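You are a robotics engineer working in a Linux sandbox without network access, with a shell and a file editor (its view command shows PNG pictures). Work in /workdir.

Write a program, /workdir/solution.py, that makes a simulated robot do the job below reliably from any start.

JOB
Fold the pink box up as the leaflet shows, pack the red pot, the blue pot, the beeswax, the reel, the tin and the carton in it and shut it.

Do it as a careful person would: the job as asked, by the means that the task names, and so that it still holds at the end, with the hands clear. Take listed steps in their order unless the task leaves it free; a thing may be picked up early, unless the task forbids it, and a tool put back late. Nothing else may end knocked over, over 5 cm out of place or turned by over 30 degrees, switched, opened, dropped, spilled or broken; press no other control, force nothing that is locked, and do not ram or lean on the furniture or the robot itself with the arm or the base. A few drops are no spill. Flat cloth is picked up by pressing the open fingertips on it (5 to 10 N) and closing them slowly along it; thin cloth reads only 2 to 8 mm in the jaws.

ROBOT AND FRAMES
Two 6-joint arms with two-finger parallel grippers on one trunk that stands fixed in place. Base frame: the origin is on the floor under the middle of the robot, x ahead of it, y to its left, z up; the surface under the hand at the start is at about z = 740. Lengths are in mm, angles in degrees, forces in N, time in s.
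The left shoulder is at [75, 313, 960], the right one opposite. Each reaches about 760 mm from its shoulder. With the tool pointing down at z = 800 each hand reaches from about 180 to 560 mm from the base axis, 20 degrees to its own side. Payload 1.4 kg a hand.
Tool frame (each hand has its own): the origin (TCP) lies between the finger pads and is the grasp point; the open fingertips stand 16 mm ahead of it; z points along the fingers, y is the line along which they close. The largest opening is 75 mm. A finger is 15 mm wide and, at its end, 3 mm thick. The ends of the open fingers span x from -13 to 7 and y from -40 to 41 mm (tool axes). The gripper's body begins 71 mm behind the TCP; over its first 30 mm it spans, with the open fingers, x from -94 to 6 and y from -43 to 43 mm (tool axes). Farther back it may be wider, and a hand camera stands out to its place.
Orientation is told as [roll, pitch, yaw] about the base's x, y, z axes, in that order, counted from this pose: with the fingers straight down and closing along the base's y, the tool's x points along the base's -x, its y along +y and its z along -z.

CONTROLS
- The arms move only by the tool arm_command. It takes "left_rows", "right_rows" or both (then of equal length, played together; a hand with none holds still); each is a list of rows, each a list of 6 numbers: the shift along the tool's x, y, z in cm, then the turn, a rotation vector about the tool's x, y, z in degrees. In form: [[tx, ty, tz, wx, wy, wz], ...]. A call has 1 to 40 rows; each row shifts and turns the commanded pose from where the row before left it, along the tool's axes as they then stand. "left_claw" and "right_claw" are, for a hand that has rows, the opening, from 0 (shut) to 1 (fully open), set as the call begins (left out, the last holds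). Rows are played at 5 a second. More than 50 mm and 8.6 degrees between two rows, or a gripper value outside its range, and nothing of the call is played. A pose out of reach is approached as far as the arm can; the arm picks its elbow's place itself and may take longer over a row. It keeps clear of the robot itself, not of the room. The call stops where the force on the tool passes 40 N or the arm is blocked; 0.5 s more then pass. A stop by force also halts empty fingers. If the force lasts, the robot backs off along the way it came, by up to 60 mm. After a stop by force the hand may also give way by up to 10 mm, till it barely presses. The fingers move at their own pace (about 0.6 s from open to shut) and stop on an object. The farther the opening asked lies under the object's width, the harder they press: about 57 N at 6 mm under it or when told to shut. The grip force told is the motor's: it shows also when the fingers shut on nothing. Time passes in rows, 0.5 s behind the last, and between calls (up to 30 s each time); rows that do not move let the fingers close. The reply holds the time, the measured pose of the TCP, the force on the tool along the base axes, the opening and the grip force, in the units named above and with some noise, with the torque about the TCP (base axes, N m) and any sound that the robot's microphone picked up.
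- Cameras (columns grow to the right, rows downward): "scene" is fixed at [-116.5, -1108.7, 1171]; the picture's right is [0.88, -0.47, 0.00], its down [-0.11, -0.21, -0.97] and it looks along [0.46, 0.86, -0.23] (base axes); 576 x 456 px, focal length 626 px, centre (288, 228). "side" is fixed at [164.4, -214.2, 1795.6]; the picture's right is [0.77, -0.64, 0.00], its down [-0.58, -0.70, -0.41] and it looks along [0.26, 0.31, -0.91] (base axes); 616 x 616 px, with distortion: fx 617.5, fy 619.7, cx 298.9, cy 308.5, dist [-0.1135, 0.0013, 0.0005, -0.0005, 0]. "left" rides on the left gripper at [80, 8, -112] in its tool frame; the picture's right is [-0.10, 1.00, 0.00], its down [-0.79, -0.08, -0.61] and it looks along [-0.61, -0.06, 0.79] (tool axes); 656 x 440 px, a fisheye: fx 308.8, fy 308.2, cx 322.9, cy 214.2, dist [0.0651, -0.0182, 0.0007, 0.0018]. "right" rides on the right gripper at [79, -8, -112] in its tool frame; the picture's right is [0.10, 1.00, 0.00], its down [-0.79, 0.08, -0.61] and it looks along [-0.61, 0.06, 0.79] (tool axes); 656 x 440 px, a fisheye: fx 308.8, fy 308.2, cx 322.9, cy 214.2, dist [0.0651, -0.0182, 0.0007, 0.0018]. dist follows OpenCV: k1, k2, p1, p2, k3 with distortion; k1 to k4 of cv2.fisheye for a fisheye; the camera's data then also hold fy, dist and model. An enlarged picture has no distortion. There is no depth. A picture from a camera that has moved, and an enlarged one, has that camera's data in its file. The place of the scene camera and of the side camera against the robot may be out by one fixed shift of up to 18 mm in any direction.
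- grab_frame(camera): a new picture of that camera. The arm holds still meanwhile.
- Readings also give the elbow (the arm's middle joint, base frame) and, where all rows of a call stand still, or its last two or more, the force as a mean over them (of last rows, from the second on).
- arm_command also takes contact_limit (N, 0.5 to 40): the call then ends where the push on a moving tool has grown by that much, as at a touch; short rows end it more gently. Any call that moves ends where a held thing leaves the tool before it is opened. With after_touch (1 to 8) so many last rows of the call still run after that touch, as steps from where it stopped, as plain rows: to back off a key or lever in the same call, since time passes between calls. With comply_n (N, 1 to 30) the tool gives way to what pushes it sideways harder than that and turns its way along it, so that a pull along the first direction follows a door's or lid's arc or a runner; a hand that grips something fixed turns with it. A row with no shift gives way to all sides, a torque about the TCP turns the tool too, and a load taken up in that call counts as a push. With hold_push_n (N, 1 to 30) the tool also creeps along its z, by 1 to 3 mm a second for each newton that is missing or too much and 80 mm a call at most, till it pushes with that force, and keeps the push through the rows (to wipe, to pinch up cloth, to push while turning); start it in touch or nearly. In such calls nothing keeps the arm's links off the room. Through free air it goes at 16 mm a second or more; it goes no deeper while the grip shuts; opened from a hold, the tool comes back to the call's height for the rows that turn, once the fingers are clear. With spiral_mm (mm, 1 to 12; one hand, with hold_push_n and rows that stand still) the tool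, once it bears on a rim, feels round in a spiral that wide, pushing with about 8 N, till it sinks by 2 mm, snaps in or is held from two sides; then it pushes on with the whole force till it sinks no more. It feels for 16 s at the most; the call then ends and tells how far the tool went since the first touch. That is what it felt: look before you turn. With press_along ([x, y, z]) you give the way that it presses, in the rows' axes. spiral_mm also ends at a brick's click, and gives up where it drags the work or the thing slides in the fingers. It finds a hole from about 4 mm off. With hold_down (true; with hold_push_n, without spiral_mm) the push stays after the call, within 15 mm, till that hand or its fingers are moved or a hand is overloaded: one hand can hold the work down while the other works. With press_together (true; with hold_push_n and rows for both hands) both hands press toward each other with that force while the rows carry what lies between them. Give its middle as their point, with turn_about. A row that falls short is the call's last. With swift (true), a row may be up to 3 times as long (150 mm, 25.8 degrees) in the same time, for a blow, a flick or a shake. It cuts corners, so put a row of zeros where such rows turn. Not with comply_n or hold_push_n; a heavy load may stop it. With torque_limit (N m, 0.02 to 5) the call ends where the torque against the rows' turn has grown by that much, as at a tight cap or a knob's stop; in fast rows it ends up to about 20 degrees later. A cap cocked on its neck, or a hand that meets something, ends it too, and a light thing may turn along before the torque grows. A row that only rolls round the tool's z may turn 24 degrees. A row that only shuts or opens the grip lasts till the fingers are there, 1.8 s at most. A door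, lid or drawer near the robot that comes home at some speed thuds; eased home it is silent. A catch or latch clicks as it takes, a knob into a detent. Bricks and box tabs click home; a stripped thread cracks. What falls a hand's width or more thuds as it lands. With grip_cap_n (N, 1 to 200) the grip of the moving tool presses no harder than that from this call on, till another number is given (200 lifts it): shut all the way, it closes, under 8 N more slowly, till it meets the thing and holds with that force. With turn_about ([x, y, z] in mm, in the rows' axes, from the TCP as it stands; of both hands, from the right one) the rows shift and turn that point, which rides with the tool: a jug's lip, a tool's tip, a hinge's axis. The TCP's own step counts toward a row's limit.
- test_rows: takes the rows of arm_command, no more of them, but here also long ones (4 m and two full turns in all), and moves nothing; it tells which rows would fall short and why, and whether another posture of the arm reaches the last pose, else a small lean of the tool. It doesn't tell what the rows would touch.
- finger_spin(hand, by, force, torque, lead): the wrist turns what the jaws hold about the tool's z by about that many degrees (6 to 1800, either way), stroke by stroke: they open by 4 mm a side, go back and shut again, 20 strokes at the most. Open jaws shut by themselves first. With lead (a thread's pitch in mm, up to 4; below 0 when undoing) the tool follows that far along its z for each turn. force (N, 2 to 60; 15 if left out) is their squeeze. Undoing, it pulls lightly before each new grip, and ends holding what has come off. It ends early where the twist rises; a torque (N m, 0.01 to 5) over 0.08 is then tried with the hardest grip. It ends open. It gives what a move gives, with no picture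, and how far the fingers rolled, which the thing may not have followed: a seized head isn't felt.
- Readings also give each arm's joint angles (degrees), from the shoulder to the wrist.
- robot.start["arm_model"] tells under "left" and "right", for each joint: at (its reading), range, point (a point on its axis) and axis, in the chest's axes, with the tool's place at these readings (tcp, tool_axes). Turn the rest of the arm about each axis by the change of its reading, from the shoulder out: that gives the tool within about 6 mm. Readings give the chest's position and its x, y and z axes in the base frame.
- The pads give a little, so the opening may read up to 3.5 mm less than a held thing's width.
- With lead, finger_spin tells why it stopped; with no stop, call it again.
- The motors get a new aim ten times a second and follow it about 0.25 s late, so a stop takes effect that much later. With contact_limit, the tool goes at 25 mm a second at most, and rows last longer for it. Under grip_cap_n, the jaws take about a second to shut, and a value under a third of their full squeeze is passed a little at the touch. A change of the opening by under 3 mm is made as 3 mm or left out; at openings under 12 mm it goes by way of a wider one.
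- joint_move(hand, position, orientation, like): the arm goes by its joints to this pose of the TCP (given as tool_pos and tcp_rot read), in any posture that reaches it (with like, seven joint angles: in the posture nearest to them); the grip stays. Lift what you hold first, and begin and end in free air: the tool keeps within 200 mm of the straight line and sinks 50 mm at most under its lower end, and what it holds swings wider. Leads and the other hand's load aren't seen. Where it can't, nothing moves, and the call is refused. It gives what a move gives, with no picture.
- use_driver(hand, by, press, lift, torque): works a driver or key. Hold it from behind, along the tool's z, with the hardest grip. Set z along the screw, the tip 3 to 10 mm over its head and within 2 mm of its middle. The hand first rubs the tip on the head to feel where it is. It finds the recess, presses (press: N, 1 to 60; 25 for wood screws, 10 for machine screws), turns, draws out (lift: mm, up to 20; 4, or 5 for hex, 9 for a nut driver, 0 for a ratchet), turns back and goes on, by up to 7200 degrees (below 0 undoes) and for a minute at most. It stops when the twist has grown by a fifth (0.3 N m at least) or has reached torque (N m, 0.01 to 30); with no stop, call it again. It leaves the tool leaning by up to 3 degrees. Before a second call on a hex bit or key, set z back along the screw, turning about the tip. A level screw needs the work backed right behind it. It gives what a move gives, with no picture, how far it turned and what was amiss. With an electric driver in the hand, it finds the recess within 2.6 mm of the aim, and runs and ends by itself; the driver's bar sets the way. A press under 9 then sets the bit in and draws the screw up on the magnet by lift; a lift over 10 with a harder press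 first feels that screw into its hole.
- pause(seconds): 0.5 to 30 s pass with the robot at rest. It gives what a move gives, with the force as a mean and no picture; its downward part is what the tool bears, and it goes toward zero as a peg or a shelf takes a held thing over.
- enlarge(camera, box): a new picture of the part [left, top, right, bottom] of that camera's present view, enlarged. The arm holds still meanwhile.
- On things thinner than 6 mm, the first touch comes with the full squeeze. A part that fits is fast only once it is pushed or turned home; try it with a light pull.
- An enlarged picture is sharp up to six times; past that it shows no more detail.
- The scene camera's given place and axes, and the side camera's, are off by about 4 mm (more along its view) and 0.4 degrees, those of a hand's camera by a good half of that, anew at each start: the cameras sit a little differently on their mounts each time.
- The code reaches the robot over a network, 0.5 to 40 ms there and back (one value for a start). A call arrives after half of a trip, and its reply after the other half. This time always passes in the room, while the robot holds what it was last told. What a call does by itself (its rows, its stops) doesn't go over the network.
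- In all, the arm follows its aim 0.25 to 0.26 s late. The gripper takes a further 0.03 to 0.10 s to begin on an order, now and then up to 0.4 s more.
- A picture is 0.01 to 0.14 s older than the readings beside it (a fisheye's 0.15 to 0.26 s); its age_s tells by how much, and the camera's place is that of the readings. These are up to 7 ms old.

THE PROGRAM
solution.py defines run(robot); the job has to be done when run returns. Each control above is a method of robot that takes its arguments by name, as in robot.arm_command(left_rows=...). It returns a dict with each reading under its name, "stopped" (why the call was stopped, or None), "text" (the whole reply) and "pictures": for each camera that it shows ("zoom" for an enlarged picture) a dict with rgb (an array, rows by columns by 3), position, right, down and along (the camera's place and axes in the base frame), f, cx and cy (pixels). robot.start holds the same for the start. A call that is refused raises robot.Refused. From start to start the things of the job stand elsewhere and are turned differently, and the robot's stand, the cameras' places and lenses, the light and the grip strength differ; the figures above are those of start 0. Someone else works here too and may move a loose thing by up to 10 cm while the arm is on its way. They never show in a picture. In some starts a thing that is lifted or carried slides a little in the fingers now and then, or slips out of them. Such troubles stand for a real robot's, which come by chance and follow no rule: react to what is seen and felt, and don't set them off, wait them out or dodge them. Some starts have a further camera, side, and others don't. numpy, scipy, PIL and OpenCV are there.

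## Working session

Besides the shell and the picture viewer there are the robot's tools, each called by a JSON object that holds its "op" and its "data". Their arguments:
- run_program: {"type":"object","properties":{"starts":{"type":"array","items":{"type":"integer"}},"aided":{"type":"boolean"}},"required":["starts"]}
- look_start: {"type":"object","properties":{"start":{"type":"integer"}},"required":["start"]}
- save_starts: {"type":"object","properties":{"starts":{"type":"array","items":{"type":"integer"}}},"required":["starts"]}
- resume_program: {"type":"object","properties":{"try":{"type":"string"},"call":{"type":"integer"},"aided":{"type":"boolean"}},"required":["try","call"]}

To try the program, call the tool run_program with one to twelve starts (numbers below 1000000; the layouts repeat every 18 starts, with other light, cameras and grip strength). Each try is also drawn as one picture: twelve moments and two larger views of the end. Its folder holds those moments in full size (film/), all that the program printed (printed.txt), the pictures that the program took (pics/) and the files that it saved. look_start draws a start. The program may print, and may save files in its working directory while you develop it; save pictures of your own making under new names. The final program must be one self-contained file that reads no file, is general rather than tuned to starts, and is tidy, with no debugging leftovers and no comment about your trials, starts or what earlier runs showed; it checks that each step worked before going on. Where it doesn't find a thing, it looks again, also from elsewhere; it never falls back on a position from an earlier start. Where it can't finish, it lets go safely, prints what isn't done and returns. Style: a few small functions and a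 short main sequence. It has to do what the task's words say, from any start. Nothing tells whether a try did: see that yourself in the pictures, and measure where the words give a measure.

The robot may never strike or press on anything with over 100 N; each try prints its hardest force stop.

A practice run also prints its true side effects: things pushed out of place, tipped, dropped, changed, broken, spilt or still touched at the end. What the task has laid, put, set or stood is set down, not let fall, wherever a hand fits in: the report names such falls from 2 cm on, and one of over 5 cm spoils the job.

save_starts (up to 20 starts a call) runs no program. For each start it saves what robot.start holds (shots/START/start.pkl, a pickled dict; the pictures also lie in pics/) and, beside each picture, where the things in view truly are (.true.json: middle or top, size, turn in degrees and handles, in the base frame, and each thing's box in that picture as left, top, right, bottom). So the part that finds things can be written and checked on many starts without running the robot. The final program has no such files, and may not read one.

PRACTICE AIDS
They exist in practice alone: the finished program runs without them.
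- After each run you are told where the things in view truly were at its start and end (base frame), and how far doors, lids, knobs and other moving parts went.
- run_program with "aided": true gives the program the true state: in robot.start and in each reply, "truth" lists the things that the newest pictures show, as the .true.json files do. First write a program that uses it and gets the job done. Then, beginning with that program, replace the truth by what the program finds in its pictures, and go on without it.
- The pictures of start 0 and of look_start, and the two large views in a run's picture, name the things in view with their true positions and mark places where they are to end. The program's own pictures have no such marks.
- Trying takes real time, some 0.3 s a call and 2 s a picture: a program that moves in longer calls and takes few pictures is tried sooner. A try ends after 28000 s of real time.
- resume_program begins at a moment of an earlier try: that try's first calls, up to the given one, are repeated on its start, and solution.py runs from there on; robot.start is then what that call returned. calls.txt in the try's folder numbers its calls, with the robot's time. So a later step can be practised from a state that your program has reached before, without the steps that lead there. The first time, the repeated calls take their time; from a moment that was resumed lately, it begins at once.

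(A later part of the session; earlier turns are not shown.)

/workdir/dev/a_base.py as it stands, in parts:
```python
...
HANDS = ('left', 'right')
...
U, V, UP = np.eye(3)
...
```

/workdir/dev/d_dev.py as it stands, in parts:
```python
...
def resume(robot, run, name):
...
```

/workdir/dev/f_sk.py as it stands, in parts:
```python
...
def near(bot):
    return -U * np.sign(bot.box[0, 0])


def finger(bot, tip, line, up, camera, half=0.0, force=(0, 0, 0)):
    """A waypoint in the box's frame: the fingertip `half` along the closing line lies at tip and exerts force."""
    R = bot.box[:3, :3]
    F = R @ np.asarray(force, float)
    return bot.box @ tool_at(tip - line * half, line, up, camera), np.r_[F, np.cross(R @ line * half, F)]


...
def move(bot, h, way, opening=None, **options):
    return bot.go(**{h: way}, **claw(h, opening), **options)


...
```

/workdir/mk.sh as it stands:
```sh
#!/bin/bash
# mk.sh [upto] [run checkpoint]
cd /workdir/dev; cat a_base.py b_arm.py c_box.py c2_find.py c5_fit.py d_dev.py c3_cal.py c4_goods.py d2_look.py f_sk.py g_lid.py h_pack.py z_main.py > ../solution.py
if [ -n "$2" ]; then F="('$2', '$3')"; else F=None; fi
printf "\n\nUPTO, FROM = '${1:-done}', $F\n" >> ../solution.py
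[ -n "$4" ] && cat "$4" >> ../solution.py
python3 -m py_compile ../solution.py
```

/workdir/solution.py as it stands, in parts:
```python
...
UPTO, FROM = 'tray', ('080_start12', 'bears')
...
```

```bash
cd /workdir; for s in 1 10 16 2 8 12; do echo == $s; grep -n -E "^(roll 150|low|squeeze |stroke|open|seated)" runs/080_start$s/log.txt | head -8 | cut -c1-220; done; cat dev/c_box.py | head -70
```

```text
== 1
124:roll 150 w=27 r (-3,-73,16) d(-3,-3,-5) e(13,5,2) F(4,1,-4) o27 | [375, -35, 741, -2] inner=55.2
125:low r (-2,-73,15) d(-2,-1,3) e(20,3,1) F(2,2,-4) o22 | [375, -35, 741, -2] inner=65.8 top=94.2
126:squeeze r (-2,-81,18) d(-2,-3,-1) e(17,6,-0) F(-4,-4,3) o9 | [376, -35, 741, -2] inner=106.7 top=73.5
127:stroke r (-2,-81,16) d(-2,-2,-3) e(15,2,1) F(-2,-2,-13) o9 | [375, -35, 741, -2] 
128:stroke r (-6,-83,9) d(-6,-5,-3) e(10,10,1) F(-1,-1,-31) o9 | [375, -35, 741, -2] inner=99.5 top=80.9 heard: click, click
129:open r (-3,-80,15) d(-3,-6,1) e(7,4,2) F(3,2,-0) o30 | [375, -35, 741, -2] 
130:seated r (-5,-81,48) d(-5,-6,-0) e(3,8,6) F(1,1,-28) o60 | [375, -36, 741, -2] inner=90.7 top=88.5
== 10
150:roll 150 w=27 r (-2,-72,14) d(-2,-1,-6) e(-2,5,-2) F(3,-0,-4) o27 | [394, -44, 741, 1] inner=56.5
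151:low r (-1,-72,14) d(-1,1,2) e(6,5,-2) F(3,3,-4) o23 | [394, -44, 741, 1] inner=63.2
152:squeeze r (-2,-79,17) d(-2,-1,-2) e(2,4,-2) F(-3,-2,3) o8 | [394, -44, 741, 1] inner=110.4 top=69.7
153:stroke r (-1,-80,15) d(-1,-1,-4) e(1,3,-3) F(0,-1,-13) o9 | [394, -44, 741, 1] 
154:stroke r (-4,-81,-1) d(-4,-3,-13) e(-4,10,-3) F(-1,-1,-26) o9 | [394, -44, 741, 1] inner=97.0 top=83.5 heard: click, click
155:open r (-2,-77,9) d(-2,-3,-5) e(-7,8,-0) F(2,1,0) o30 | [394, -44, 741, 1] 
156:seated r (-5,-78,47) d(-4,-3,-1) e(-7,6,-0) F(-0,-1,-27) o60 | [394, -44, 741, 1] inner=88.6 top=90.6
== 16
145:roll 150 w=27 l (3,-71,16) d(3,-1,-4) e(1,-10,3) F(-3,1,-5) o27 | [388, 34, 741, 179] inner=54.1
146:low l (3,-72,15) d(2,0,3) e(8,-9,2) F(-3,2,-4) o22 | [388, 34, 741, 179] inner=62.4
147:squeeze l (2,-79,18) d(2,-0,-1) e(7,-6,-0) F(4,-3,2) o8 | [388, 34, 741, 179] inner=110.3 top=69.8
148:stroke l (3,-79,16) d(3,-0,-3) e(6,-5,-0) F(2,-1,-13) o9 | [388, 34, 741, 179] 
149:stroke l (8,-81,7) d(7,-3,-5) e(-0,-16,-0) F(1,-2,-30) o9 | [388, 34, 741, 179] inner=99.6 top=80.8 heard: click, click
150:open l (4,-76,12) d(4,-2,-2) e(-2,-9,2) F(-3,2,-0) o30 | [388, 34, 741, 179] 
151:seated l (5,-77,45) d(4,-2,-3) e(-3,-8,-1) F(2,-1,-26) o60 | [388, 34, 741, 179] inner=89.0 top=90.2
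== 2
128:roll 150 w=27 r (-4,-74,12) d(-4,-4,-8) e(-2,1,-2) F(2,1,-2) o28 | [383, -42, 741, 0] inner=74.5 top=82.1
129:low r (-1,-73,8) d(-1,-1,-4) e(-2,2,-2) F(1,1,-3) o21 | [383, -42, 741, 0] inner=96.1 top=69.8
130:squeeze r (-2,-81,9) d(-2,-2,-10) e(-4,2,-4) F(-5,-2,6) o8 | [383, -42, 741, -1] inner=112.4 top=67.6
131:stroke r (-1,-81,7) d(-1,-3,-12) e(-2,-3,-3) F(-1,-1,-7) o9 | [383, -42, 741, -1] 
132:stroke r (-4,-83,-0) d(-4,-4,-12) e(-5,1,-3) F(0,-1,-27) o9 | [383, -42, 741, -1] inner=108.9 top=71.3
133:open r (-4,-77,8) d(-4,-3,-6) e(-3,5,0) F(1,1,0) o30 | [383, -42, 741, -1] inner=99.2 top=63.8
134:seated r (-4,-78,47) d(-4,-3,-1) e(-3,4,-1) F(-1,-2,-28) o60 | [383, -42, 741, -1] fear+=92.0 fear-=92.1 front=51.6 inner=79.8 top=43.2
146:roll 150 w=27 r (-5,-70,32) d(-5,-0,12) e(52,21,11) F(6,9,-11) o43 | [385, -42, 750, 0] back=6.1 fear+=154.0 fear-=153.7 front=65.9
== 8
161:roll 150 w=27 r (1,-68,35) d(1,2,15) e(21,4,-2) F(3,2,-14) o29 | [380, -36, 741, 0] fear+=89.5 fear-=91.5 inner=109.6 top=18.3
162:low r (1,-71,34) d(1,1,22) e(18,5,-4) F(3,1,-13) o22 | [380, -36, 741, 0] inner=117.1 top=22.2
163:squeeze r (2,-78,35) d(2,1,16) e(11,-3,-4) F(-2,-1,-7) o10 | [380, -36, 741, 0] inner=124.9 top=44.7
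164:stroke r (2,-79,31) d(1,-0,12) e(8,-5,-3) F(-0,-1,-20) o9 | [380, -36, 741, 0] inner=120.6 top=57.0
166:stroke r (2,-79,3) d(1,1,-0) e(-0,-2,-0) F(-1,-0,-1) o9 | [380, -37, 741, 0] top=60.1
167:open r (1,-70,12) d(1,4,-2) e(6,-6,0) F(1,0,1) o30 | [380, -37, 741, 0] front=87.9 inner=104.9 top=46.4
168:seated r (-2,-75,48) d(-2,-0,-0) e(-0,4,-1) F(-1,-1,-27) o60 | [380, -37, 741, 0] fear+=95.1 fear-=95.1 front=51.2 inner=89.3 top=34.0
180:roll 150 w=27 r (-3,-70,33) d(-3,0,13) e(54,25,11) F(5,10,-10) o42 | [382, -37, 749, 1] back=5.8 front=67.0
== 12
139:roll 150 w=27 r (-3,-72,15) d(-3,-2,-6) e(-6,8,0) F(2,1,-4) o28 | [381, -43, 741, -2] inner=55.9
140:low r (-2,-72,14) d(-2,1,2) e(2,8,-1) F(1,3,-5) o23 | [381, -43, 741, -2] inner=62.0
141:squeeze r (-2,-79,17) d(-2,-0,-2) e(1,8,1) F(-4,-2,2) o9 | [381, -43, 741, -2] inner=111.1 top=69.0
142:stroke r (-2,-80,15) d(-2,-1,-5) e(1,5,0) F(-5,-3,-14) o9 | [381, -43, 741, -2] 
143:stroke r (-7,-82,8) d(-7,-3,-4) e(-3,15,1) F(-2,-1,-31) o9 | [381, -43, 741, -2] 
144:open r (-2,-73,14) d(-2,1,0) e(3,6,-1) F(2,1,-1) o30 | [381, -43, 741, -2] front=87.8 inner=87.1
145:seated r (-4,-76,46) d(-4,-1,-2) e(-4,6,2) F(-1,-1,-27) o59 | [381, -43, 741, -2] fear-=91.5 front=52.5 inner=75.0 top=47.5
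157:roll 150 w=27 r (-7,-66,48) d(-7,4,28) e(78,49,0) F(3,13,-17) o40 | [382, -42, 747, -2] back=4.4 front=75.5


CARD = 3.0


def mirrored(half):
    return half + [(-u, v) for u, v in half[::-1]]


def blank():
    """The blank's panels: parent, a point on the crease, its axis, the outline and the outline's creased sides."""
    panels = {
        'base': (None, (0, 0), (1, 0), mirrored([(76.5, 81.5), (76.5, -81.5)]), {0, 1, 2, 3}),
        'front': ('base', (0, -81.5), (-1, 0), mirrored([(78, -81.5), (78, -129.5)]), {1, 3}),
        'top': ('front', (0, -129.5), (-1, 0), mirrored([(73.4, -129.5), (73.4, -135.5)]), {1, 3}),
        'inner': ('top', (0, -135.5), (-1, 0), mirrored([(73.2, -135.5), (71, -182.7), (57.5, -182.7), (57.5, -185.7), (26, -185.7), (26, -182.7)]), {11}),
        'back': ('base', (0, 81.5), (1, 0), mirrored([(76.5, 129.5), (76.5, 81.5)]), {1, 3}),
        'lid': ('back', (0, 129.5), (1, 0), mirrored([(72.2, 283), (72.2, 129.5)]), {0, 1, 2, 3}),
        'flap': ('lid', (0, 283), (1, 0), mirrored([(55.7, 322.6), (67.5, 283)]), {1}),
    }
    for s, n in ((1, '+'), (-1, '-')):
        for name, parent, point, axis, outline, creased in (
                ('side', 'base', (76.5, 0), (0, -s), [(76.5, 78.7), (124.3, 78.7), (124.3, -78.5), (76.5, -78.5)], {0, 2, 3}),
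                ('fear', 'side' + n, (0, -78.5), (-1, 0), [(79.7, -78.5), (122.7, -78.5), (122.7, -118.7), (112.8, -138), (79.7, -138)], {0}),
                ('bear', 'side' + n, (0, 78.7), (1, 0), [(79.7, 78.7), (122.7, 78.7), (122.7, 113.6), (112.6, 134), (79.7, 134)], {0}),
                ('wing', 'lid', (72.2, 0), (0, -s), [(72.2, 276), (112.2, 261), (112.2, 180.4), (106.4, 168), (98, 155), (89.6, 144), (83, 139), (72.2, 136.7)], {7})):
            panels[name + n] = (parent, (s * point[0], point[1]), axis, [(s * u, v) for u, v in outline], creased)
    return panels


PANELS = blank()
NAMES = list(PANELS)
SLOTS = [[(s * 23.8, -72.9), (s * 60.3, -72.9), (s * 60.3, -77.5), (s * 23.8, -77.5)] for s in (1, -1)]


def panel_poses(angles):
    """Where each panel is; 'roll' is shared by the two creases round the front wall's top."""
    out, angles = {'base': np.eye(4)}, dict(angles, top=angles.get('roll', 0) / 2, inner=angles.get('roll', 0) / 2)
    for n, (parent, point, axis, _, _) in PANELS.items():
        if parent:
            out[n] = out[parent] @ about(np.array([*point, CARD / 2]), np.array([*axis, 0]) * angles.get(n, 0.0))
    return out


def cut_edges(spacing=4.0):
    """Points on the cut edges of the flat blank, with outward normals and their panel's number."""
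    out = []
    shapes = [(i, p[3], p[4], 1) for i, p in enumerate(PANELS.values())] + [(0, s, (), -1) for s in SLOTS]
    for i, outline, creased, sign in shapes:
        P = np.array(outline, float)
        sign *= np.sign(cv2.contourArea(P.astype(np.float32), True))
        for j, (a, b) in enumerate(zip(P, np.roll(P, -1, 0))):
            length = np.linalg.norm(b - a)
            if j not in creased and length > 4:
                t, k = (b - a) / length, max(1, int((length - 2) / spacing))
                out += [[*(a + t * (1 + (m + 0.5) / k * (length - 2))), sign * t[1], -sign * t[0], i] for m in range(k)]
    out = np.array(out)
    zero = np.zeros((len(out), 1))
    return np.hstack([out[:, :2], zero]), np.hstack([out[:, 2:4], zero]), out[:, 4].astype(int)


EDGE_P, EDGE_N, EDGE_PANEL = cut_edges()


def inside(outline, P):
    A = np.array(outline, float)
    B = np.roll(A, -1, 0)
    x, y = P[:, :1], P[:, 1:2]
    cross = ((A[:, 1] > y) != (B[:, 1] > y)) & (x < A[:, 0] + (y - A[:, 1]) * (B[:, 0] - A[:, 0]) / (B[:, 1] - A[:, 1] + 1e-9))
    return cross.sum(1) % 2 == 1
```

```bash
cd /workdir; mkdir -p xp; cat > xp/lock0.py <<'EOF'

_report=report
def report(bot,tag,B,hands=HANDS):
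    bot.watch=('front','top','inner')
    _report(bot,tag+f" g{bot.reply[bot.front+'_grip_force']:.0f}/{bot.arms[bot.front].opening:.1f}",B,hands)
def run(robot):
    bot=resume(robot,*FROM); h=bot.front; camera=near(bot)
    at = lambda z, f=0, v=-78.5: finger(bot, np.array([0, v, z]), V, UP, camera, 0, -f * UP)
    exp(bot,h,at)
EOF
cat xp/lock0.py > /tmp/x.py; cat >> /tmp/x.py <<'EOF'
def exp(bot,h,at):
    for cap in (15,18,21,24,27,30,34,38,44,50):
        move(bot, h, at(17,8,-77), 0, hold=6, grip_cap_n=cap)
        report(bot, f'cap {cap}', bot.box, [h])
    for f in (15,22,30):
        move(bot, h, at(17, f), 0, hold=1)
        report(bot, f'stroke {f}', bot.box, [h])
EOF
./mk.sh done 081_start12 low /tmp/x.py
```

```text
(no output)
```

{"op": "resume_program", "data": {"try": "081_start12", "call": 311, "aided": true}}

```text
start 12: the program ran to its end; ended at 634 s after 13 calls; force stops 0; side effects: kit box is still touched; kit box front is still touched; kit box inner is still touched; picture: runs/082_start12/film.png
truly, at the start (base frame, mm): pink box middle [285.0, -112.0, 741.0], turned -23.0 degrees; red pot middle [505.0, 179.0, 751.0], turned 114.0 degrees; pink box inside top [286.0, -110.0, 743.0], turned -23.0 degrees; blue pot middle [501.0, -157.0, 751.0], turned 128.0 degrees; beeswax middle [439.0, -246.0, 749.0], turned -161.0 degrees; reel middle [536.0, -9.0, 750.0], turned 95.0 degrees; tin middle [536.0, -76.0, 749.0], turned -42.0 degrees; carton middle [546.0, -291.0, 750.0], turned -161.0 degrees; pink box right front ear middle [335.0, -250.0, 741.0], turned to -0.0 degrees (shut 90.0, open 0.0); pink box right side middle [378.0, -151.0, 741.0], turned to -0.0 degrees (shut 90.0, open 0.0); pink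 box front wall middle [244.0, -209.0, 741.0], turned to -0.0 degrees (shut 90.0, open 0.0); pink box wall top middle [233.0, -234.0, 741.0], turned to -0.0 degrees (shut 90.0, open 0.0); pink box inner wall middle [222.0, -259.0, 741.0], turned to 0.0 degrees (shut 90.0, open 0.0); pink box left back ear middle [234.0, 25.0, 741.0], turned to 0.0 degrees (shut 90.0, open 0.0); pink box left lid wing middle [284.0, 116.0, 741.0], turned to 0.0 degrees (shut 90.0, open 0.0); pink box back wall middle [327.0, -14.0, 741.0], turned to -0.0 degrees (shut 90.0, open 0.0)
truly, at the end (base frame, mm): pink box middle [381.0, -42.0, 741.0], turned -2.0 degrees; red pot middle [570.0, 67.0, 751.0], turned 105.0 degrees; pink box inside top [381.0, -40.0, 743.0], turned -2.0 degrees; blue pot middle [565.0, -188.0, 751.0], turned 123.0 degrees; beeswax middle [471.0, -414.0, 749.0], turned 175.0 degrees; reel middle [538.0, -400.0, 750.0], turned 52.0 degrees; tin middle [565.0, -105.0, 749.0], turned -45.0 degrees; carton middle [546.0, -291.0, 750.0], turned -161.0 degrees; pink box inner wall middle [379.0, -117.0, 768.0], turned to 109.7 degrees (shut 90.0, open 0.0); pink box front wall middle [378.0, -124.0, 766.0], turned to 90.0 degrees (shut 90.0, open 0.0); pink box wall top middle [378.0, -120.0, 791.0], turned to 70.4 degrees (shut 90.0, open 0.0); pink box left front ear middle [331.0, -119.0, 766.0], turned to 89.6 degrees (shut 90.0, open 0.0); pink box right front ear middle [426.0, -122.0, 766.0], turned to 89.6 degrees (shut 90.0, open 0.0); pink box left back ear middle [334.0, 36.0, 766.0], turned to 92.5 degrees (shut 90.0, open 0.0); pink box right back ear middle [434.0, 36.0, 766.0], turned to 87.4 degrees (shut 90.0, open 0.0); pink box back wall middle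 [384.0, 64.0, 741.0], turned to 0.1 degrees (shut 90.0, open 0.0)
truly, parts that move: pink box right front ear turns from 90 (shut) to 0 (open) degrees: -0 at the start, -0 to 94.8 on the way, 89.6 at the end; pink box right side turns from 90 (shut) to 0 (open) degrees: -0 at the start, -0 to 86.1 on the way, 85.3 at the end; pink box front wall turns from 90 (shut) to 0 (open) degrees: -0 at the start, -0.3 to 90.6 on the way, 90 at the end; pink box wall top turns from 90 (shut) to 0 (open) degrees: -0 at the start, -3.7 to 97.3 on the way, 70.4 at the end; pink box inner wall turns from 90 (shut) to 0 (open) degrees: 0 at the start, 0 to 109.7 on the way, 109.7 at the end; pink box left back ear turns from 90 (shut) to 0 (open) degrees: 0 at the start, 0 to 92.7 on the way, 92.5 at the end; pink box left lid wing turns from 90 (shut) to 0 (open) degrees: 0 at the start, 0 to 0.2 on the way, 0.2 at the end; pink box back wall turns from 90 (shut) to 0 (open) degrees: -0 at the start, -0 to 0.3 on the way, 0.1 at the end
```

```bash
cd /workdir; d=$(ls runs | tail -1); echo $d; cut -c1-220 runs/$d/log.txt | tail -30
```

```text
082_start12
cap 15 g12/19.1 r (-1,-75,13) d(-1,2,-4) e(3,2,-0) F(-1,-1,-6) o19 | [381, -42, 741, -2] front=88.8 inner=82.7 top=82.6
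cap 18 g13/15.5 r (-1,-76,13) d(-1,1,-4) e(3,1,0) F(-1,-1,-5) o16 | [381, -42, 741, -2] front=89.4 inner=95.9 top=74.3
cap 21 g17/8.9 r (-2,-79,13) d(-2,-2,-4) e(-3,1,-0) F(-1,-0,-5) o9 | [381, -42, 741, -2] front=90.0 inner=109.7 top=70.4
cap 24 g21/8.9 r (-2,-78,13) d(-1,-1,-4) e(-3,0,-0) F(-1,-1,-5) o9 | [381, -42, 741, -2] front=90.0 inner=109.7 top=70.4
cap 27 g26/8.6 r (-2,-79,13) d(-2,-2,-4) e(-3,0,-0) F(-0,-0,-5) o9 | [381, -42, 741, -2] front=90.0 inner=109.7 top=70.5
cap 30 g27/8.6 r (-2,-79,13) d(-2,-2,-4) e(-3,0,-0) F(-0,-0,-5) o9 | [381, -42, 741, -2] front=90.0 inner=109.7 top=70.5
cap 34 g32/8.6 r (-2,-79,13) d(-1,-2,-4) e(-3,0,-0) F(-2,-2,-6) o9 | [381, -42, 741, -2] front=90.0 inner=109.7 top=70.5
cap 38 g32/8.6 r (-1,-79,13) d(-1,-2,-4) e(-3,-1,-0) F(-3,-2,-6) o9 | [381, -42, 741, -2] front=90.0 inner=109.7 top=70.5
cap 44 g54/8.2 r (-2,-79,13) d(-2,-2,-4) e(-3,0,1) F(-0,-1,-5) o8 | [381, -42, 741, -2] front=90.0 inner=109.7 top=70.4
cap 50 g54/8.2 r (-2,-79,13) d(-2,-2,-4) e(-3,0,1) F(-0,-0,-5) o8 | [381, -42, 741, -2] front=90.0 inner=109.7 top=70.4
stroke 15 g54/8.2 r (-2,-79,12) d(-2,-1,-5) e(-4,0,-0) F(-4,-2,-12) o8 | [381, -42, 741, -2] front=90.0 inner=109.7 top=70.4
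stroke 22 g54/8.2 r (-2,-79,11) d(-2,-1,-6) e(-3,0,-0) F(-2,-2,-18) o8 | [381, -42, 741, -2] front=90.0 inner=109.7 top=70.4
stroke 30 g54/8.2 r (-5,-81,9) d(-4,-2,-8) e(-5,4,-0) F(-2,-2,-26) o8 | [381, -42, 741, -2] front=90.0 inner=109.7 top=70.4
```

```bash
cd /workdir; cat xp/lock0.py > /tmp/x.py; cat >> /tmp/x.py <<'EOF'
def exp(bot,h,at):
    move(bot, h, at(30,0,-76))
    report(bot, f'up', bot.box, [h])
    move(bot, h, at(30), 0, hold=4)
    report(bot, f'squeeze', bot.box, [h])
    for cap in (20,12,8,5,3,2):
        move(bot, h, at(30), 0, hold=6, grip_cap_n=cap)
        report(bot, f'cap {cap}', bot.box, [h])
    z=30
    for cap in (5,8,12,16,20):
        move(bot, h, at(z), 0, hold=4, grip_cap_n=cap)
        z-=4
        move(bot, h, at(z, 1.3*cap), 0, hold=2)
        report(bot, f'stroke {cap}', bot.box, [h])
EOF
./mk.sh done 081_start12 low /tmp/x.py
```

```text
(no output)
```

{"op": "resume_program", "data": {"try": "081_start12", "call": 311, "aided": true}}

```text
start 12: the program ran to its end; ended at 652 s after 18 calls; force stops 0; side effects: kit box is still touched; kit box front is still touched; kit box inner is still touched; picture: runs/083_start12/film.png
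truly, at the start (base frame, mm): pink box middle [285.0, -112.0, 741.0], turned -23.0 degrees; red pot middle [505.0, 179.0, 751.0], turned 114.0 degrees; pink box inside top [286.0, -110.0, 743.0], turned -23.0 degrees; blue pot middle [501.0, -157.0, 751.0], turned 128.0 degrees; beeswax middle [439.0, -246.0, 749.0], turned -161.0 degrees; reel middle [536.0, -9.0, 750.0], turned 95.0 degrees; tin middle [536.0, -76.0, 749.0], turned -42.0 degrees; carton middle [546.0, -291.0, 750.0], turned -161.0 degrees; pink box right front ear middle [335.0, -250.0, 741.0], turned to -0.0 degrees (shut 90.0, open 0.0); pink box right side middle [378.0, -151.0, 741.0], turned to -0.0 degrees (shut 90.0, open 0.0); pink box front wall middle [244.0, -209.0, 741.0], turned to -0.0 degrees (shut 90.0, open 0.0); pink box wall top middle [233.0, -234.0, 741.0], turned to -0.0 degrees (shut 90.0, open 0.0); pink box inner wall middle [222.0, -259.0, 741.0], turned to 0.0 degrees (shut 90.0, open 0.0); pink box left back ear middle [234.0, 25.0, 741.0], turned to 0.0 degrees (shut 90.0, open 0.0); pink box left lid wing middle [284.0, 116.0, 741.0], turned to 0.0 degrees (shut 90.0, open 0.0); pink box back wall middle [327.0, -14.0, 741.0], turned to -0.0 degrees (shut 90.0, open 0.0)
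truly, at the end (base frame, mm): pink box middle [381.0, -42.0, 741.0], turned -2.0 degrees; red pot middle [570.0, 67.0, 751.0], turned 105.0 degrees; pink box inside top [381.0, -40.0, 743.0], turned -2.0 degrees; blue pot middle [565.0, -188.0, 751.0], turned 123.0 degrees; beeswax middle [471.0, -414.0, 749.0], turned 175.0 degrees; reel middle [538.0, -400.0, 750.0], turned 52.0 degrees; tin middle [565.0, -105.0, 749.0], turned -45.0 degrees; carton middle [546.0, -291.0, 750.0], turned -161.0 degrees; pink box inner wall middle [379.0, -117.0, 767.0], turned to 99.3 degrees (shut 90.0, open 0.0); pink box front wall middle [379.0, -124.0, 766.0], turned to 89.9 degrees (shut 90.0, open 0.0); pink box wall top middle [379.0, -120.0, 790.0], turned to 81.1 degrees (shut 90.0, open 0.0); pink box left front ear middle [331.0, -119.0, 766.0], turned to 89.6 degrees (shut 90.0, open 0.0); pink box left back ear middle [334.0, 36.0, 766.0], turned to 92.5 degrees (shut 90.0, open 0.0); pink box right back ear middle [434.0, 36.0, 766.0], turned to 87.4 degrees (shut 90.0, open 0.0); pink box back wall middle [385.0, 64.0, 742.0], turned to 0.3 degrees (shut 90.0, open 0.0); pink box right side middle [458.0, -45.0, 766.0], turned to 88.8 degrees (shut 90.0, open 0.0)
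truly, parts that move: pink box right front ear turns from 90 (shut) to 0 (open) degrees: -0 at the start, -0 to -0 on the way, -0 at the end; pink box right side turns from 90 (shut) to 0 (open) degrees: -0 at the start, -0 to 88.9 on the way, 88.8 at the end; pink box front wall turns from 90 (shut) to 0 (open) degrees: -0 at the start, -0 to 90.1 on the way, 89.9 at the end; pink box wall top turns from 90 (shut) to 0 (open) degrees: -0 at the start, -0 to 87 on the way, 81.1 at the end; pink box inner wall turns from 90 (shut) to 0 (open) degrees: 0 at the start, 0 to 111.8 on the way, 99.3 at the end; pink box left back ear turns from 90 (shut) to 0 (open) degrees: 0 at the start, 0 to 92.5 on the way, 92.5 at the end; pink box left lid wing turns from 90 (shut) to 0 (open) degrees: 0 at the start, 0 to 0 on the way, 0 at the end; pink box back wall turns from 90 (shut) to 0 (open) degrees: -0 at the start, -0 to 0.3 on the way, 0.3 at the end
```

```bash
cd /workdir; d=$(ls runs | tail -1); echo $d; cut -c1-220 runs/$d/log.txt | tail -30
```

```text
083_start12
up g1/20.8 r (-2,-75,20) d(-1,1,-10) e(-0,4,-0) F(1,-1,3) o21 | [381, -42, 741, -2] front=88.5 inner=75.4 side+=88.9 top=85.7
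squeeze g54/8.2 r (-1,-79,23) d(-1,-0,-7) e(-1,0,-0) F(-5,-3,4) o8 | [381, -42, 741, -2] front=90.1 inner=111.8 side-=88.9 top=68.3
cap 20 g24/8.9 r (-1,-79,23) d(-1,-0,-7) e(-1,1,-0) F(-2,-1,4) o9 | [381, -42, 741, -2] front=90.1 inner=111.7 top=68.3
cap 12 g12/8.9 r (-1,-79,23) d(-1,-0,-7) e(0,-0,0) F(-2,-2,4) o9 | [381, -42, 741, -2] front=90.1 inner=111.7 top=68.3
cap 8 g12/8.9 r (-1,-79,23) d(-1,-0,-7) e(0,-0,0) F(-3,-2,4) o9 | [381, -42, 741, -2] front=90.1 inner=111.7 top=68.3
cap 5 g6/9.2 r (-1,-79,23) d(-1,-0,-7) e(0,-0,0) F(-1,-1,4) o9 | [381, -42, 741, -2] front=90.1 inner=111.7 top=68.3
cap 3 g6/9.2 r (-2,-79,22) d(-2,-0,-8) e(0,-0,0) F(-2,-1,4) o9 | [381, -42, 741, -2] front=90.1 inner=111.7 top=68.3
cap 2 g6/9.2 r (-2,-79,22) d(-2,-0,-8) e(0,-0,0) F(-1,-1,5) o9 | [381, -42, 741, -2] front=90.1 inner=111.7 top=68.3
stroke 5 g6/9.2 r (-1,-79,20) d(-1,-1,-6) e(0,-1,0) F(-1,-1,-6) o9 | [381, -42, 741, -2] front=89.9 inner=109.3 top=70.8
stroke 8 g7/9.2 r (-2,-79,18) d(-1,-1,-4) e(-2,-1,-0) F(1,0,-12) o9 | [381, -42, 741, -2] front=89.6 inner=100.2 top=80.2 heard: click, click
stroke 12 g11/9.2 r (-2,-79,14) d(-1,-1,-4) e(-2,2,1) F(-0,-0,-17) o9 | [381, -42, 741, -2] front=89.7 inner=99.4 top=81.0
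stroke 16 g16/9.2 r (-3,-79,11) d(-3,-0,-3) e(-4,5,1) F(-1,-1,-24) o9 | [381, -42, 741, -2] front=89.8 inner=99.4 top=81.1
stroke 20 g20/8.9 r (-6,-81,6) d(-6,-2,-4) e(-7,11,1) F(-1,-1,-30) o9 | [381, -42, 741, -2] front=89.9 inner=99.3 top=81.1
```

```bash
cd /workdir; sed -n 136,168p runs/080_start8/log.txt | cut -c1-200; echo; sed -n 104,129p runs/080_start2/log.txt | cut -c1-200; cat dev/c5_fit.py; sed -n 70,170p dev/c_box.py
```

```text
   look 55 t=592 wrong=0.014 (390,-37,-0) (380,-36,741,0,0) front=-9.9/-0 roll=20.4/13
edge r (1,-160,30) d(1,-13,1) e(-16,2,-10) F(-1,7,-7) o75 | [380, -36, 741, 0] side+=76.5
front r (-4,-141,53) d(-4,0,-1) e(8,8,1) F(-3,2,4) o75 | [380, -36, 741, 0] front=7.9 inner=17.1 top=4.9
front r (-1,-124,61) d(-1,-7,-3) e(-4,3,-4) F(-2,4,1) o75 | [380, -36, 741, 0] fear+=91.4 front=15.2 inner=23.1 top=8.9
front r (-0,-98,58) d(-1,-11,-5) e(-19,-1,-6) F(-0,4,2) o75 | [380, -36, 741, 0] front=33.7 inner=14.6 top=5.0
front r (1,-72,72) d(0,-7,5) e(-15,-7,-5) F(0,4,0) o75 | [380, -36, 741, 0] front=67.2 top=2.8
front rest r (-1,-182,83) d(-1,-2,-3) e(3,2,2) F(3,-2,-2) o75 | [380, -36, 741, 0] front=31.0
   look 56 t=610 wrong=0.014 (391,-36,-0) (380,-36,741,0,0) front=20.7/31 roll=31.5/17
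edge r (1,-160,30) d(1,-13,1) e(-17,2,-13) F(-1,8,-7) o75 | [380, -36, 741, 0] 
front r (-5,-139,56) d(-5,2,3) e(13,7,-1) F(0,1,2) o75 | [380, -36, 741, 0] 
front r (-2,-116,67) d(-2,2,3) e(14,4,-1) F(-3,2,1) o75 | [380, -36, 741, 0] 
front r (-1,-91,69) d(-1,-4,6) e(6,6,-9) F(0,4,-2) o75 | [380, -36, 741, 0] front=49.0
front r (-0,-61,83) d(-0,4,17) e(25,5,-3) F(1,2,-4) o75 | [380, -36, 741, 0] front=85.2
front rest r (0,-181,83) d(0,-1,-4) e(-0,-0,1) F(3,-2,-1) o75 | [380, -36, 741, 0] front=39.7
   look 57 t=628 wrong=0.015 (388,-38,-0) (380,-36,741,0,0) front=30.8/40 roll=31.3/16
CHECKPOINT raised 324 t=628
touch r (-1,-166,39) d(-1,-2,-2) e(0,2,-2) F(-3,2,1) o55 | [380, -36, 741, 0] front=37.7
up r (-1,-117,63) d(-2,-3,-3) e(1,3,-1) F(-2,2,1) o55 | [380, -36, 741, 0] front=72.9 inner=15.3 top=4.0
up r (-1,-86,60) d(-1,-3,-2) e(-1,3,-3) F(-2,3,0) o55 | [380, -36, 741, 0] front=90.6 inner=21.8 top=8.7
up r (-1,-87,60) d(-1,-2,-4) e(-2,-1,0) F(0,1,-0) o55 | [380, -36, 741, 0] 
up r (-1,-82,51) d(-1,-5,-2) e(0,3,-3) F(1,2,-6) o55 | [380, -36, 741, 0] inner=32.4 top=15.5
roll 90 w=55 r (-2,-75,42) d(-2,-8,1) e(6,8,-8) F(-2,6,-8) o55 | [380, -36, 741, 0] fear-=107.7 inner=59.7 top=13.4
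roll 105 w=49 r (-1,-75,40) d(-1,-8,5) e(5,9,-7) F(-0,5,-7) o49 | [380, -36, 741, 0] fear-=103.8 inner=76.3
roll 120 w=42 r (-0,-73,40) d(-0,-6,11) e(11,11,-6) F(1,4,-9) o42 | [380, -36, 741, 0] fear-=100.1 inner=88.0
roll 135 w=35 r (0,-67,38) d(0,1,13) e(26,10,-5) F(2,2,-12) o35 | [380, -36, 741, 0] fear-=96.7 inner=98.2
roll 150 w=27 r (1,-68,35) d(1,2,15) e(21,4,-2) F(3,2,-14) o29 | [380, -36, 741, 0] fear+=89.5 fear-=91.5 inner=109.6 top=18.3
low r (1,-71,34) d(1,1,22) e(18,5,-4) F(3,1,-13) o22 | [380, -36, 741, 0] inner=117.1 top=22.2
squeeze r (2,-78,35) d(2,1,16) e(11,-3,-4) F(-2,-1,-7) o10 | [380, -36, 741, 0] inner=124.9 top=44.7
stroke r (2,-79,31) d(1,-0,12) e(8,-5,-3) F(-0,-1,-20) o9 | [380, -36, 741, 0] inner=120.6 top=57.0
   stop: stopped in row 8 (right hand): the force on the tool passed its limit  []
stroke r (2,-79,3) d(1,1,-0) e(-0,-2,-0) F(-1,-0,-1) o9 | [380, -37, 741, 0] top=60.1
open r (1,-70,12) d(1,4,-2) e(6,-6,0) F(1,0,1) o30 | [380, -37, 741, 0] front=87.9 inner=104.9 top=46.4
seated r (-2,-75,48) d(-2,-0,-0) e(-0,4,-1) F(-1,-1,-27) o60 | [380, -37, 741, 0] fear+=95.1 fear-=95.1 front=51.2 inner=89.3 top=34.0

landed r (-4,-158,2) d(-4,-2,2) e(-2,1,-0) F(2,-1,-10) o72 | [383, -41, 741, 0] 
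closed r (-4,-158,1) d(-4,-8,1) e(-9,3,-0) F(2,3,-10) o60 | [383, -41, 741, 0] 
pry r (-4,-156,0) d(-4,-7,-1) e(-11,6,-3) F(1,2,-19) o53 | [383, -41, 741, 0] 
rolled 12 r (-4,-155,8) d(-4,-10,-1) e(-24,9,-4) F(-2,1,-19) o48 | [383, -41, 741, 0] inner=20.5 top=5.5
rolled 24 r (-5,-152,12) d(-5,-11,-1) e(-21,4,-6) F(2,2,-20) o48 | [383, -41, 741, 0] inner=32.4
rolled 36 r (-5,-153,19) d(-5,-14,2) e(-31,0,-16) F(2,4,-21) o35 | [383, -41, 741, 0] fear+=92.7 inner=45.6
   look 42 t=486 wrong=0.011 (385,-36,-0) (383,-41,741,0,0) front=-0.8/-0 roll=18.0/19
edge r (0,-159,31) d(0,-12,1) e(-13,-0,-8) F(-1,8,-8) o74 | [383, -41, 741, 0] inner=18.8 top=-0.1
front r (-6,-141,55) d(-6,1,1) e(6,8,-2) F(-3,2,2) o75 | [383, -41, 741, 0] front=7.0 inner=24.7 top=3.4
front r (-2,-124,63) d(-2,-7,-1) e(-3,1,-6) F(-1,4,1) o75 | [383, -41, 741, 0] front=14.5 inner=33.7 top=8.1
front r (-1,-97,62) d(-1,-10,-2) e(-21,-7,-9) F(-2,3,2) o75 | [383, -41, 741, 0] front=38.5 inner=21.8 top=3.6
front r (0,-73,80) d(0,-8,13) e(4,6,-19) F(-2,6,-7) o74 | [383, -41, 741, 0] front=71.9 top=1.1
front rest r (-2,-183,83) d(-2,-3,-3) e(2,3,1) F(4,-1,0) o75 | [383, -41, 741, 0] front=39.1
   look 43 t=503 wrong=0.013 (386,-37,-0) (383,-41,741,0,0) front=37.4/39 roll=23.7/22
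CHECKPOINT raised 249 t=503
touch r (-5,-164,44) d(-5,-2,-2) e(-1,3,-2) F(-1,1,-0) o54 | [383, -42, 741, 0] 
up r (-3,-123,65) d(-3,-4,-1) e(1,-1,-5) F(-2,1,1) o54 | [383, -42, 741, 0] front=68.1 inner=22.6
up r (-2,-87,65) d(-2,-0,-0) e(1,-1,-3) F(-2,2,0) o54 | [383, -42, 741, 0] front=90.1 inner=26.3 top=4.4
up r (-2,-86,63) d(-2,-1,-0) e(-1,-2,-4) F(-1,1,-1) o54 | [383, -42, 741, 0] 
up r (-3,-81,52) d(-3,-4,-2) e(-4,4,-4) F(-1,1,-5) o55 | [383, -42, 741, 0] inner=41.5 top=11.6
roll 90 w=55 r (-4,-73,36) d(-4,-6,-5) e(-5,6,-7) F(-1,2,-6) o55 | [383, -42, 741, 0] inner=57.8 top=32.2
roll 105 w=49 r (-3,-73,32) d(-3,-7,-3) e(-4,4,-5) F(0,1,-3) o49 | [383, -42, 741, 0] inner=60.6 top=46.9
roll 120 w=42 r (-2,-72,26) d(-2,-6,-3) e(-6,-2,-2) F(0,0,-2) o42 | [383, -42, 741, 0] inner=62.4 top=64.6
roll 135 w=35 r (-3,-72,18) d(-3,-5,-7) e(-4,1,-1) F(3,-0,-4) o35 | [383, -42, 741, 0] fear+=89.4 fear-=89.4 front=87.6 inner=64.5 top=79.5
roll 150 w=27 r (-4,-74,12) d(-4,-4,-8) e(-2,1,-2) F(2,1,-2) o28 | [383, -42, 741, 0] inner=74.5 top=82.1
low r (-1,-73,8) d(-1,-1,-4) e(-2,2,-2) F(1,1,-3) o21 | [383, -42, 741, 0] inner=96.1 top=69.8


SPANS = {'side': (-2, 110), 'fear': (-70, 130), 'bear': (-70, 130), 'wing': (-2, 125), 'flap': (-2, 110),
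         'front': (-2, 100), 'roll': (-2, 185), 'back': (-2, 95), 'lid': (-10, 100)}


def rings(spacing=14):
    """The panels' outlines in short steps: each step's ends, its outward normal, whether it is a crease, and its panel's number."""
    out = []
    for i, (_, _, _, corners, creased) in enumerate(PANELS.values()):
        P = np.c_[corners, np.zeros(len(corners))]
        sign = np.sign(cv2.contourArea(np.float32(corners), True))
        for j, (a, b) in enumerate(zip(P, np.roll(P, -1, 0))):
            steps = np.linspace(a, b, 2 + int(np.linalg.norm(b - a) / spacing))
            out += [(p, q, sign * np.cross(unit(b - a), UP), j in creased, i) for p, q in zip(steps, steps[1:])]
    return map(np.array, zip(*out))


RING_A, RING_B, RING_N, RING_CREASE, RING_PANEL = rings()
MIDDLES = np.array([RING_A[RING_PANEL == i].mean(0) for i in range(len(NAMES))])


def render(pic, C, angles):
    """Where the camera at C, in the box's frame, would see pink; the card's cut edges aren't pink."""
    T, image = stack(angles), np.zeros(pic['rgb'].shape[:2], np.uint8)
    middles = place(T, MIDDLES, np.arange(len(T)))
    eyes = np.einsum('nji,nj->ni', T[:, :3, :3], C[:3, 3] - T[:, :3, 3])
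    corners = np.stack([place(inv(C) @ T, P, RING_PANEL) for P in (RING_A, RING_A + CARD * UP, RING_B + CARD * UP, RING_B)], 1)
    quads = np.int32(8 * np.clip(project(pic, corners) - 0.5, -3000, 3000))
    facing = ((eyes[RING_PANEL] - RING_A) * RING_N).sum(1) > 0
    for i in np.lexsort((-np.linalg.norm(middles - C[:3, 3], axis=1), middles[:, 2] > 6)):
        mine = RING_PANEL == i
        cv2.fillPoly(image, [quads[mine, int(eyes[i, 2] > CARD / 2)]], 1, shift=3)
        for value in (1, 0):
            cv2.fillPoly(image, list(quads[mine & facing & (RING_CREASE == value)]), value, shift=3)
    return image


def rough_fit(view, C, angles, groups):
    """The camera's pose against the box and the grouped angles that account best for the pink in the picture, and the share left wrong."""
    evidence = cv2.GaussianBlur((pink(view.pic['rgb'].astype(np.float32)) * 2 - np.float32(1)).astype(np.float32) * (1 - view.dark), (0, 0), 1.2)
    score = lambda state: float(np.vdot(evidence, render(view.pic, *state)))
    slide = lambda state, x: (pose([x[0], x[1], 0], rotv([0, 0, x[2]])) @ state[0], state[1])
    state = C, dict(angles)
    for steps in ((8, 4), (16, 4, 2, 1), (2, 1)):
        for group in groups:
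            state = scan(score, state, group, steps[-1] == 4)
        for step in steps:
            for _ in range(12):
                best = max([state] + [slide(state, s * x) for x in np.diag([step, step, step / 2]) for s in (1, -1)], key=score)
                if best is state:
                    break
                state = best
    drawn = evidence[render(view.pic, *state) > 0]
    return (*state, (np.sum(drawn < -0.5) + 500) / (np.sum(drawn > 0.5) + 500))


def scan(score, state, group, wide):
    """The best angles for one or two creases that hang together."""
    spans = [SPANS[n.strip('+-')] for n in group]
    bent = lambda values: (state[0], {**state[1], **dict(zip(group, values))})
    if wide and len(group) > 1:
        state = max([state, *map(bent, product(*(np.arange(*span, step) for span, step in zip(spans, (5, 12)))))], key=score)
    for name, span in zip(group, spans):
        state = max([state] + [(state[0], {**state[1], name: a}) for a in np.arange(*span, 3.0)], key=score)
    return state


def fine_fit(view, C, angles, names):
    """Refine the camera's pose and the named angles on the card's edges."""
    def state(x):
        return pose(x[:3], rotv([0, 0, x[5]])) @ C @ nudge([0, 0, 0, *x[3:5], x[6]]), {**angles, **{n: angles[n] + a for n, a in zip(names, x[7:])}}
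    x, doubt = np.zeros(7 + len(names)), np.array([3, 3, 0.4, 0.08, 0.08, 2, 0.08] + [4] * len(names))
    for reach in (8, 5, 3, 3):
        m = view.match(*state(x), reach)
        misfit = lambda x: np.r_[view.misfit(state(x)[0], stack(state(x)[1]), m), x / doubt * 0.5]
        x = least_squares(misfit, x, loss='cauchy', f_scale=max(0.7, reach / 5), max_nfev=8).x
    return state(x)
    return cross.sum(1) % 2 == 1


class View:
    """A picture made ready for finding the border of pink card."""

    def __init__(self, pic):
        self.pic = pic
        f = pic['rgb'].astype(np.float32)
        self.pink = np.dstack([f[..., 0] + f[..., 2] - 2 * f[..., 1], f.mean(2)])
        self.smooth = cv2.GaussianBlur(f, (0, 0), 1.5)
        dark = ((self.smooth.max(2) < 75) & (np.ptp(self.smooth, axis=2) < 22)).astype(np.uint8)
        self.dark = cv2.dilate(cv2.morphologyEx(dark, cv2.MORPH_OPEN, np.ones((9, 9), np.uint8)), np.ones((9, 9), np.uint8))

    def hide(self, points):
        """Disregard what a thing with these corners, in the camera's frame, covers."""
        cv2.fillConvexPoly(self.dark, cv2.convexHull(np.int32(np.clip(project(self.pic, points), -3000, 3000))), 1)

    def border(self, q, n, reach):
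        s = np.arange(-reach - 3, reach + 3.01, 0.5)
        g = (q[:, None] + n[:, None] * s[None, :, None] - 0.5).astype(np.float32)
        m, light = cv2.remap(self.pink, g[..., 0], g[..., 1], cv2.INTER_LINEAR).transpose(2, 0, 1)
        d = np.zeros_like(m)
        d[:, 2:-2] = m[:, :-4] + m[:, 1:-3] - m[:, 3:-1] - m[:, 4:]
        score = d * (np.roll(m / (light + 8), 5, 1) > 0.2) * np.exp(-0.5 * (s / reach) ** 2)
        i, k = np.arange(len(q)), score[:, 6:-6].argmax(1) + 6
        w = np.maximum(np.stack([d[i, k + j] for j in range(-3, 4)], 1) - 0.3 * d[i, k][:, None], 0)
        found = q + n * (s[k] + 0.5 * (w @ np.arange(-3, 4)) / (w.sum(1) + 1e-6))[:, None]
        ok = (score[i, k] > 0.45 * np.maximum(m[i, k - 5], 15)) & self.free(found)
        return found, ok

    def free(self, q):
        H, W = self.dark.shape
        ok = (q[:, 0] > 4) & (q[:, 0] < W - 4) & (q[:, 1] > 4) & (q[:, 1] < H - 4)
        ok[ok] = self.dark[q[ok, 1].astype(int), q[ok, 0].astype(int)] == 0
        return ok

    def match(self, C, angles, reach):
        """Edge points of the model (C: the camera in the box's frame) paired with pixels."""
        poses = panel_poses(angles)
        T = np.array([poses[n] for n in NAMES])
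        eye = np.array([apply(inv(t), C[:3, 3]) for t in T])
        P = EDGE_P + np.outer(eye[EDGE_PANEL, 2] > CARD / 2, [0, 0, CARD])
        X, N = place(T, P, EDGE_PANEL), np.einsum('nij,nj->ni', T[EDGE_PANEL, :3, :3], EDGE_N)
        sight = eye[EDGE_PANEL] - P
        seen = np.abs(sight[:, 2]) > 0.1 * np.linalg.norm(sight, axis=1)
        for i, n in enumerate(NAMES):
            L = apply(inv(T[i]), X)
            t = (CARD / 2 - L[:, 2]) / (eye[i, 2] - L[:, 2])
            seen &= ~((t > 0) & (t < 1) & (EDGE_PANEL != i) & inside(PANELS[n][3], L + t[:, None] * (eye[i] - L)))
        K = inv(C)
        q = project(self.pic, apply(K, X))
        seen &= self.free(q) & (apply(K, X)[:, 2] > 10)
        k = np.flatnonzero(seen)
        if not len(k):
            return P[k], k, q[k], q[k], k
        t = project(self.pic, apply(K, X[k] + np.cross(N[k], T[EDGE_PANEL[k], :3, 2]))) - q[k]
        n = t[:, ::-1] * [-1, 1] / np.linalg.norm(t, axis=1)[:, None]
        n *= np.sign(((project(self.pic, apply(K, X[k] + N[k])) - q[k]) * n).sum(1))[:, None]
        found, ok = self.border(q[k], n, reach)
        return P[k][ok], EDGE_PANEL[k][ok], found[ok], n[ok], EDGE_PANEL[k]

    def misfit(self, C, T, matched):
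        P, panel, found, n, _ = matched
        return ((project(self.pic, apply(inv(C), place(T, P, panel))) - found) * n).sum(1)


def place(T, P, panel):
    return np.einsum('nij,nj->ni', T[panel, :3, :3], P) + T[panel, :3, 3]


def stack(angles):
    poses = panel_poses(angles)
    return np.array([poses[n] for n in NAMES])


def nudge(x):
    return pose(x[:3], rotv(x[3:6]))


def fit_flat(view, C):
    """From a rough pose of the camera against the flat blank: the fine one, its weight and how many edge points bear it out."""
    T = stack({})
    for reach in (40, 30, 20, 12, 8, 5, 3, 3):
        m = view.match(C, {}, reach)
        s = least_squares(lambda x: np.r_[view.misfit(C @ nudge(x), T, m), x / [6, 6, 6, 4, 4, 4] * reach / 8],
                          np.zeros(6), loss='cauchy', f_scale=max(0.5, reach / 6), max_nfev=12)
        C = C @ nudge(s.x)
    good = int((np.abs(s.fun[:-6]) < 1).sum())
    spread = 9 * np.linalg.inv(s.jac.T @ s.jac) + np.diag([0.5, 0.5, 0.5, 0.15, 0.15, 0.15]) ** 2
    return C, np.linalg.inv(np.linalg.cholesky(spread)), good * (good > 0.6 * len(m[4]))
```

```bash
cd /workdir; grep -n -E "fear-=|fear\+=|CHECKPOINT" runs/080_start8/log.txt | cut -c1-210 | sed -n 1,45p | tail -28; sed -n 127,136p runs/080_start8/log.txt | cut -c1-200
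```

```text
98:pinched fear- -40 -40 52 r (-106,-113,30) d(-4,-3,-2) e(-1,7,1) F(0,0,-3) o2 | [381, -36, 741, 0] fear-=-39.8
99:   look 46 t=371 wrong=0.019 (390,-39,-1) (381,-37,741,0,0) side+=87.3/92 side-=90.6/91 fear+=72.7/72 fear-=11.2/11
100:led r (78,-52,33) d(4,-1,2) e(8,-9,-0) F(3,2,1) o56 | [381, -37, 741, 0] fear+=135.3 side+=81.4
101:squeezed r (74,-53,32) d(1,-2,1) e(2,-0,3) F(3,1,-1) o6 | [381, -37, 742, 0] fear+=172.1 side+=89.9
102:pinched fear- 11 11 145 r (-68,-123,30) d(-1,-4,-2) e(-2,2,-3) F(-0,1,-2) o2 | [381, -37, 742, 0] fear-=10.5
103:   look 47 t=407 wrong=0.021 (388,-38,-0) (381,-37,741,0,0) side+=85.8/86 side-=90.4/91 fear+=92.0/91 fear-=72.9/73
104:led r (-78,-54,29) d(-5,-2,-2) e(3,11,-0) F(-0,1,-1) o56 | [381, -37, 741, 0] fear-=139.5 side-=86.9
105:squeezed r (-75,-53,30) d(-2,-2,-1) e(4,3,-7) F(0,0,-1) o6 | [381, -37, 741, 0] fear-=172.1 side-=89.7
106:   look 48 t=419 wrong=0.018 (388,-38,-1) (381,-37,741,0,0) side+=85.6/86 side-=86.8/87 fear+=92.3/91 fear-=92.5/92
107:CHECKPOINT fears 234 t=431
108:hold r (-3,-116,1) d(-3,-4,-2) e(-4,4,-2) F(1,2,-23) o0 | [381, -37, 742, 0] fear+=91.4 fear-=91.5 side+=85.9 side-=86.7
120:CHECKPOINT bears 276 t=536
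128:rolled 36 r (1,-148,12) d(1,-7,-5) e(-6,-19,-32) F(3,4,-17) o34 | [380, -36, 741, 0] bear+=83.5 fear+=102.4 inner=6.7 top=0.1
134:rolled 24 r (-3,-152,12) d(-3,-10,-1) e(-20,6,-2) F(3,2,-19) o47 | [380, -36, 741, 0] fear+=91.4 inner=31.2
135:rolled 36 r (4,-140,6) d(4,-2,-10) e(-2,-23,-21) F(2,3,-19) o14 | [380, -36, 741, 0] bear+=78.3 fear+=107.5 inner=12.6 top=0.2
139:front r (-1,-124,61) d(-1,-7,-3) e(-4,3,-4) F(-2,4,1) o75 | [380, -36, 741, 0] fear+=91.4 front=15.2 inner=23.1 top=8.9
151:CHECKPOINT raised 324 t=628
157:roll 90 w=55 r (-2,-75,42) d(-2,-8,1) e(6,8,-8) F(-2,6,-8) o55 | [380, -36, 741, 0] fear-=107.7 inner=59.7 top=13.4
158:roll 105 w=49 r (-1,-75,40) d(-1,-8,5) e(5,9,-7) F(-0,5,-7) o49 | [380, -36, 741, 0] fear-=103.8 inner=76.3
159:roll 120 w=42 r (-0,-73,40) d(-0,-6,11) e(11,11,-6) F(1,4,-9) o42 | [380, -36, 741, 0] fear-=100.1 inner=88.0
160:roll 135 w=35 r (0,-67,38) d(0,1,13) e(26,10,-5) F(2,2,-12) o35 | [380, -36, 741, 0] fear-=96.7 inner=98.2
161:roll 150 w=27 r (1,-68,35) d(1,2,15) e(21,4,-2) F(3,2,-14) o29 | [380, -36, 741, 0] fear+=89.5 fear-=91.5 inner=109.6 top=18.3
168:seated r (-2,-75,48) d(-2,-0,-0) e(-0,4,-1) F(-1,-1,-27) o60 | [380, -37, 741, 0] fear+=95.1 fear-=95.1 front=51.2 inner=89.3 top=34.0
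170:CHECKPOINT raised 349 t=678
171:touch r (-2,-101,44) d(-2,0,0) e(2,5,-3) F(-2,0,2) o55 | [380, -37, 741, 0] fear+=91.4 fear-=91.5 inner=70.3
173:up r (-2,-67,26) d(-2,2,2) e(6,6,-0) F(1,1,-2) o55 | [380, -37, 741, 0] fear+=103.2 front=74.3 inner=81.9 top=37.7
174:up r (-3,-85,56) d(-3,-0,-8) e(-8,5,3) F(0,0,2) o55 | [380, -37, 741, 0] fear+=91.4 front=58.6 inner=70.2 top=32.8
177:roll 105 w=49 r (-4,-79,19) d(-4,-13,-16) e(-36,4,-1) F(0,0,-0) o49 | [380, -37, 741, 0] fear+=87.1 front=41.9
rolled 24 r (-3,-153,12) d(-3,-8,-1) e(-14,7,-2) F(1,2,-19) o48 | [380, -36, 741, 0] inner=19.4 top=12.2
rolled 36 r (1,-148,12) d(1,-7,-5) e(-6,-19,-32) F(3,4,-17) o34 | [380, -36, 741, 0] bear+=83.5 fear+=102.4 inner=6.7 top=0.1
   look 54 t=569 wrong=0.013 (389,-36,-1) (380,-36,741,0,0) front=-6.2/-0 roll=12.7/7
landed r (-2,-157,2) d(-2,-2,2) e(-3,3,2) F(-0,-2,-10) o72 | [380, -36, 741, 0] 
closed r (-3,-157,1) d(-3,-8,1) e(-9,6,3) F(1,3,-11) o60 | [380, -36, 741, 0] side+=80.6
pry r (-3,-156,0) d(-3,-7,-1) e(-11,7,0) F(1,2,-20) o53 | [380, -36, 741, 0] 
rolled 12 r (-3,-154,8) d(-3,-9,-1) e(-19,9,-2) F(2,2,-21) o51 | [380, -36, 741, 0] inner=17.9 top=8.2
rolled 24 r (-3,-152,12) d(-3,-10,-1) e(-20,6,-2) F(3,2,-19) o47 | [380, -36, 741, 0] fear+=91.4 inner=31.2
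rolled 36 r (4,-140,6) d(4,-2,-10) e(-2,-23,-21) F(2,3,-19) o14 | [380, -36, 741, 0] bear+=78.3 fear+=107.5 inner=12.6 top=0.2
   look 55 t=592 wrong=0.014 (390,-37,-0) (380,-36,741,0,0) front=-9.9/-0 roll=20.4/13
```

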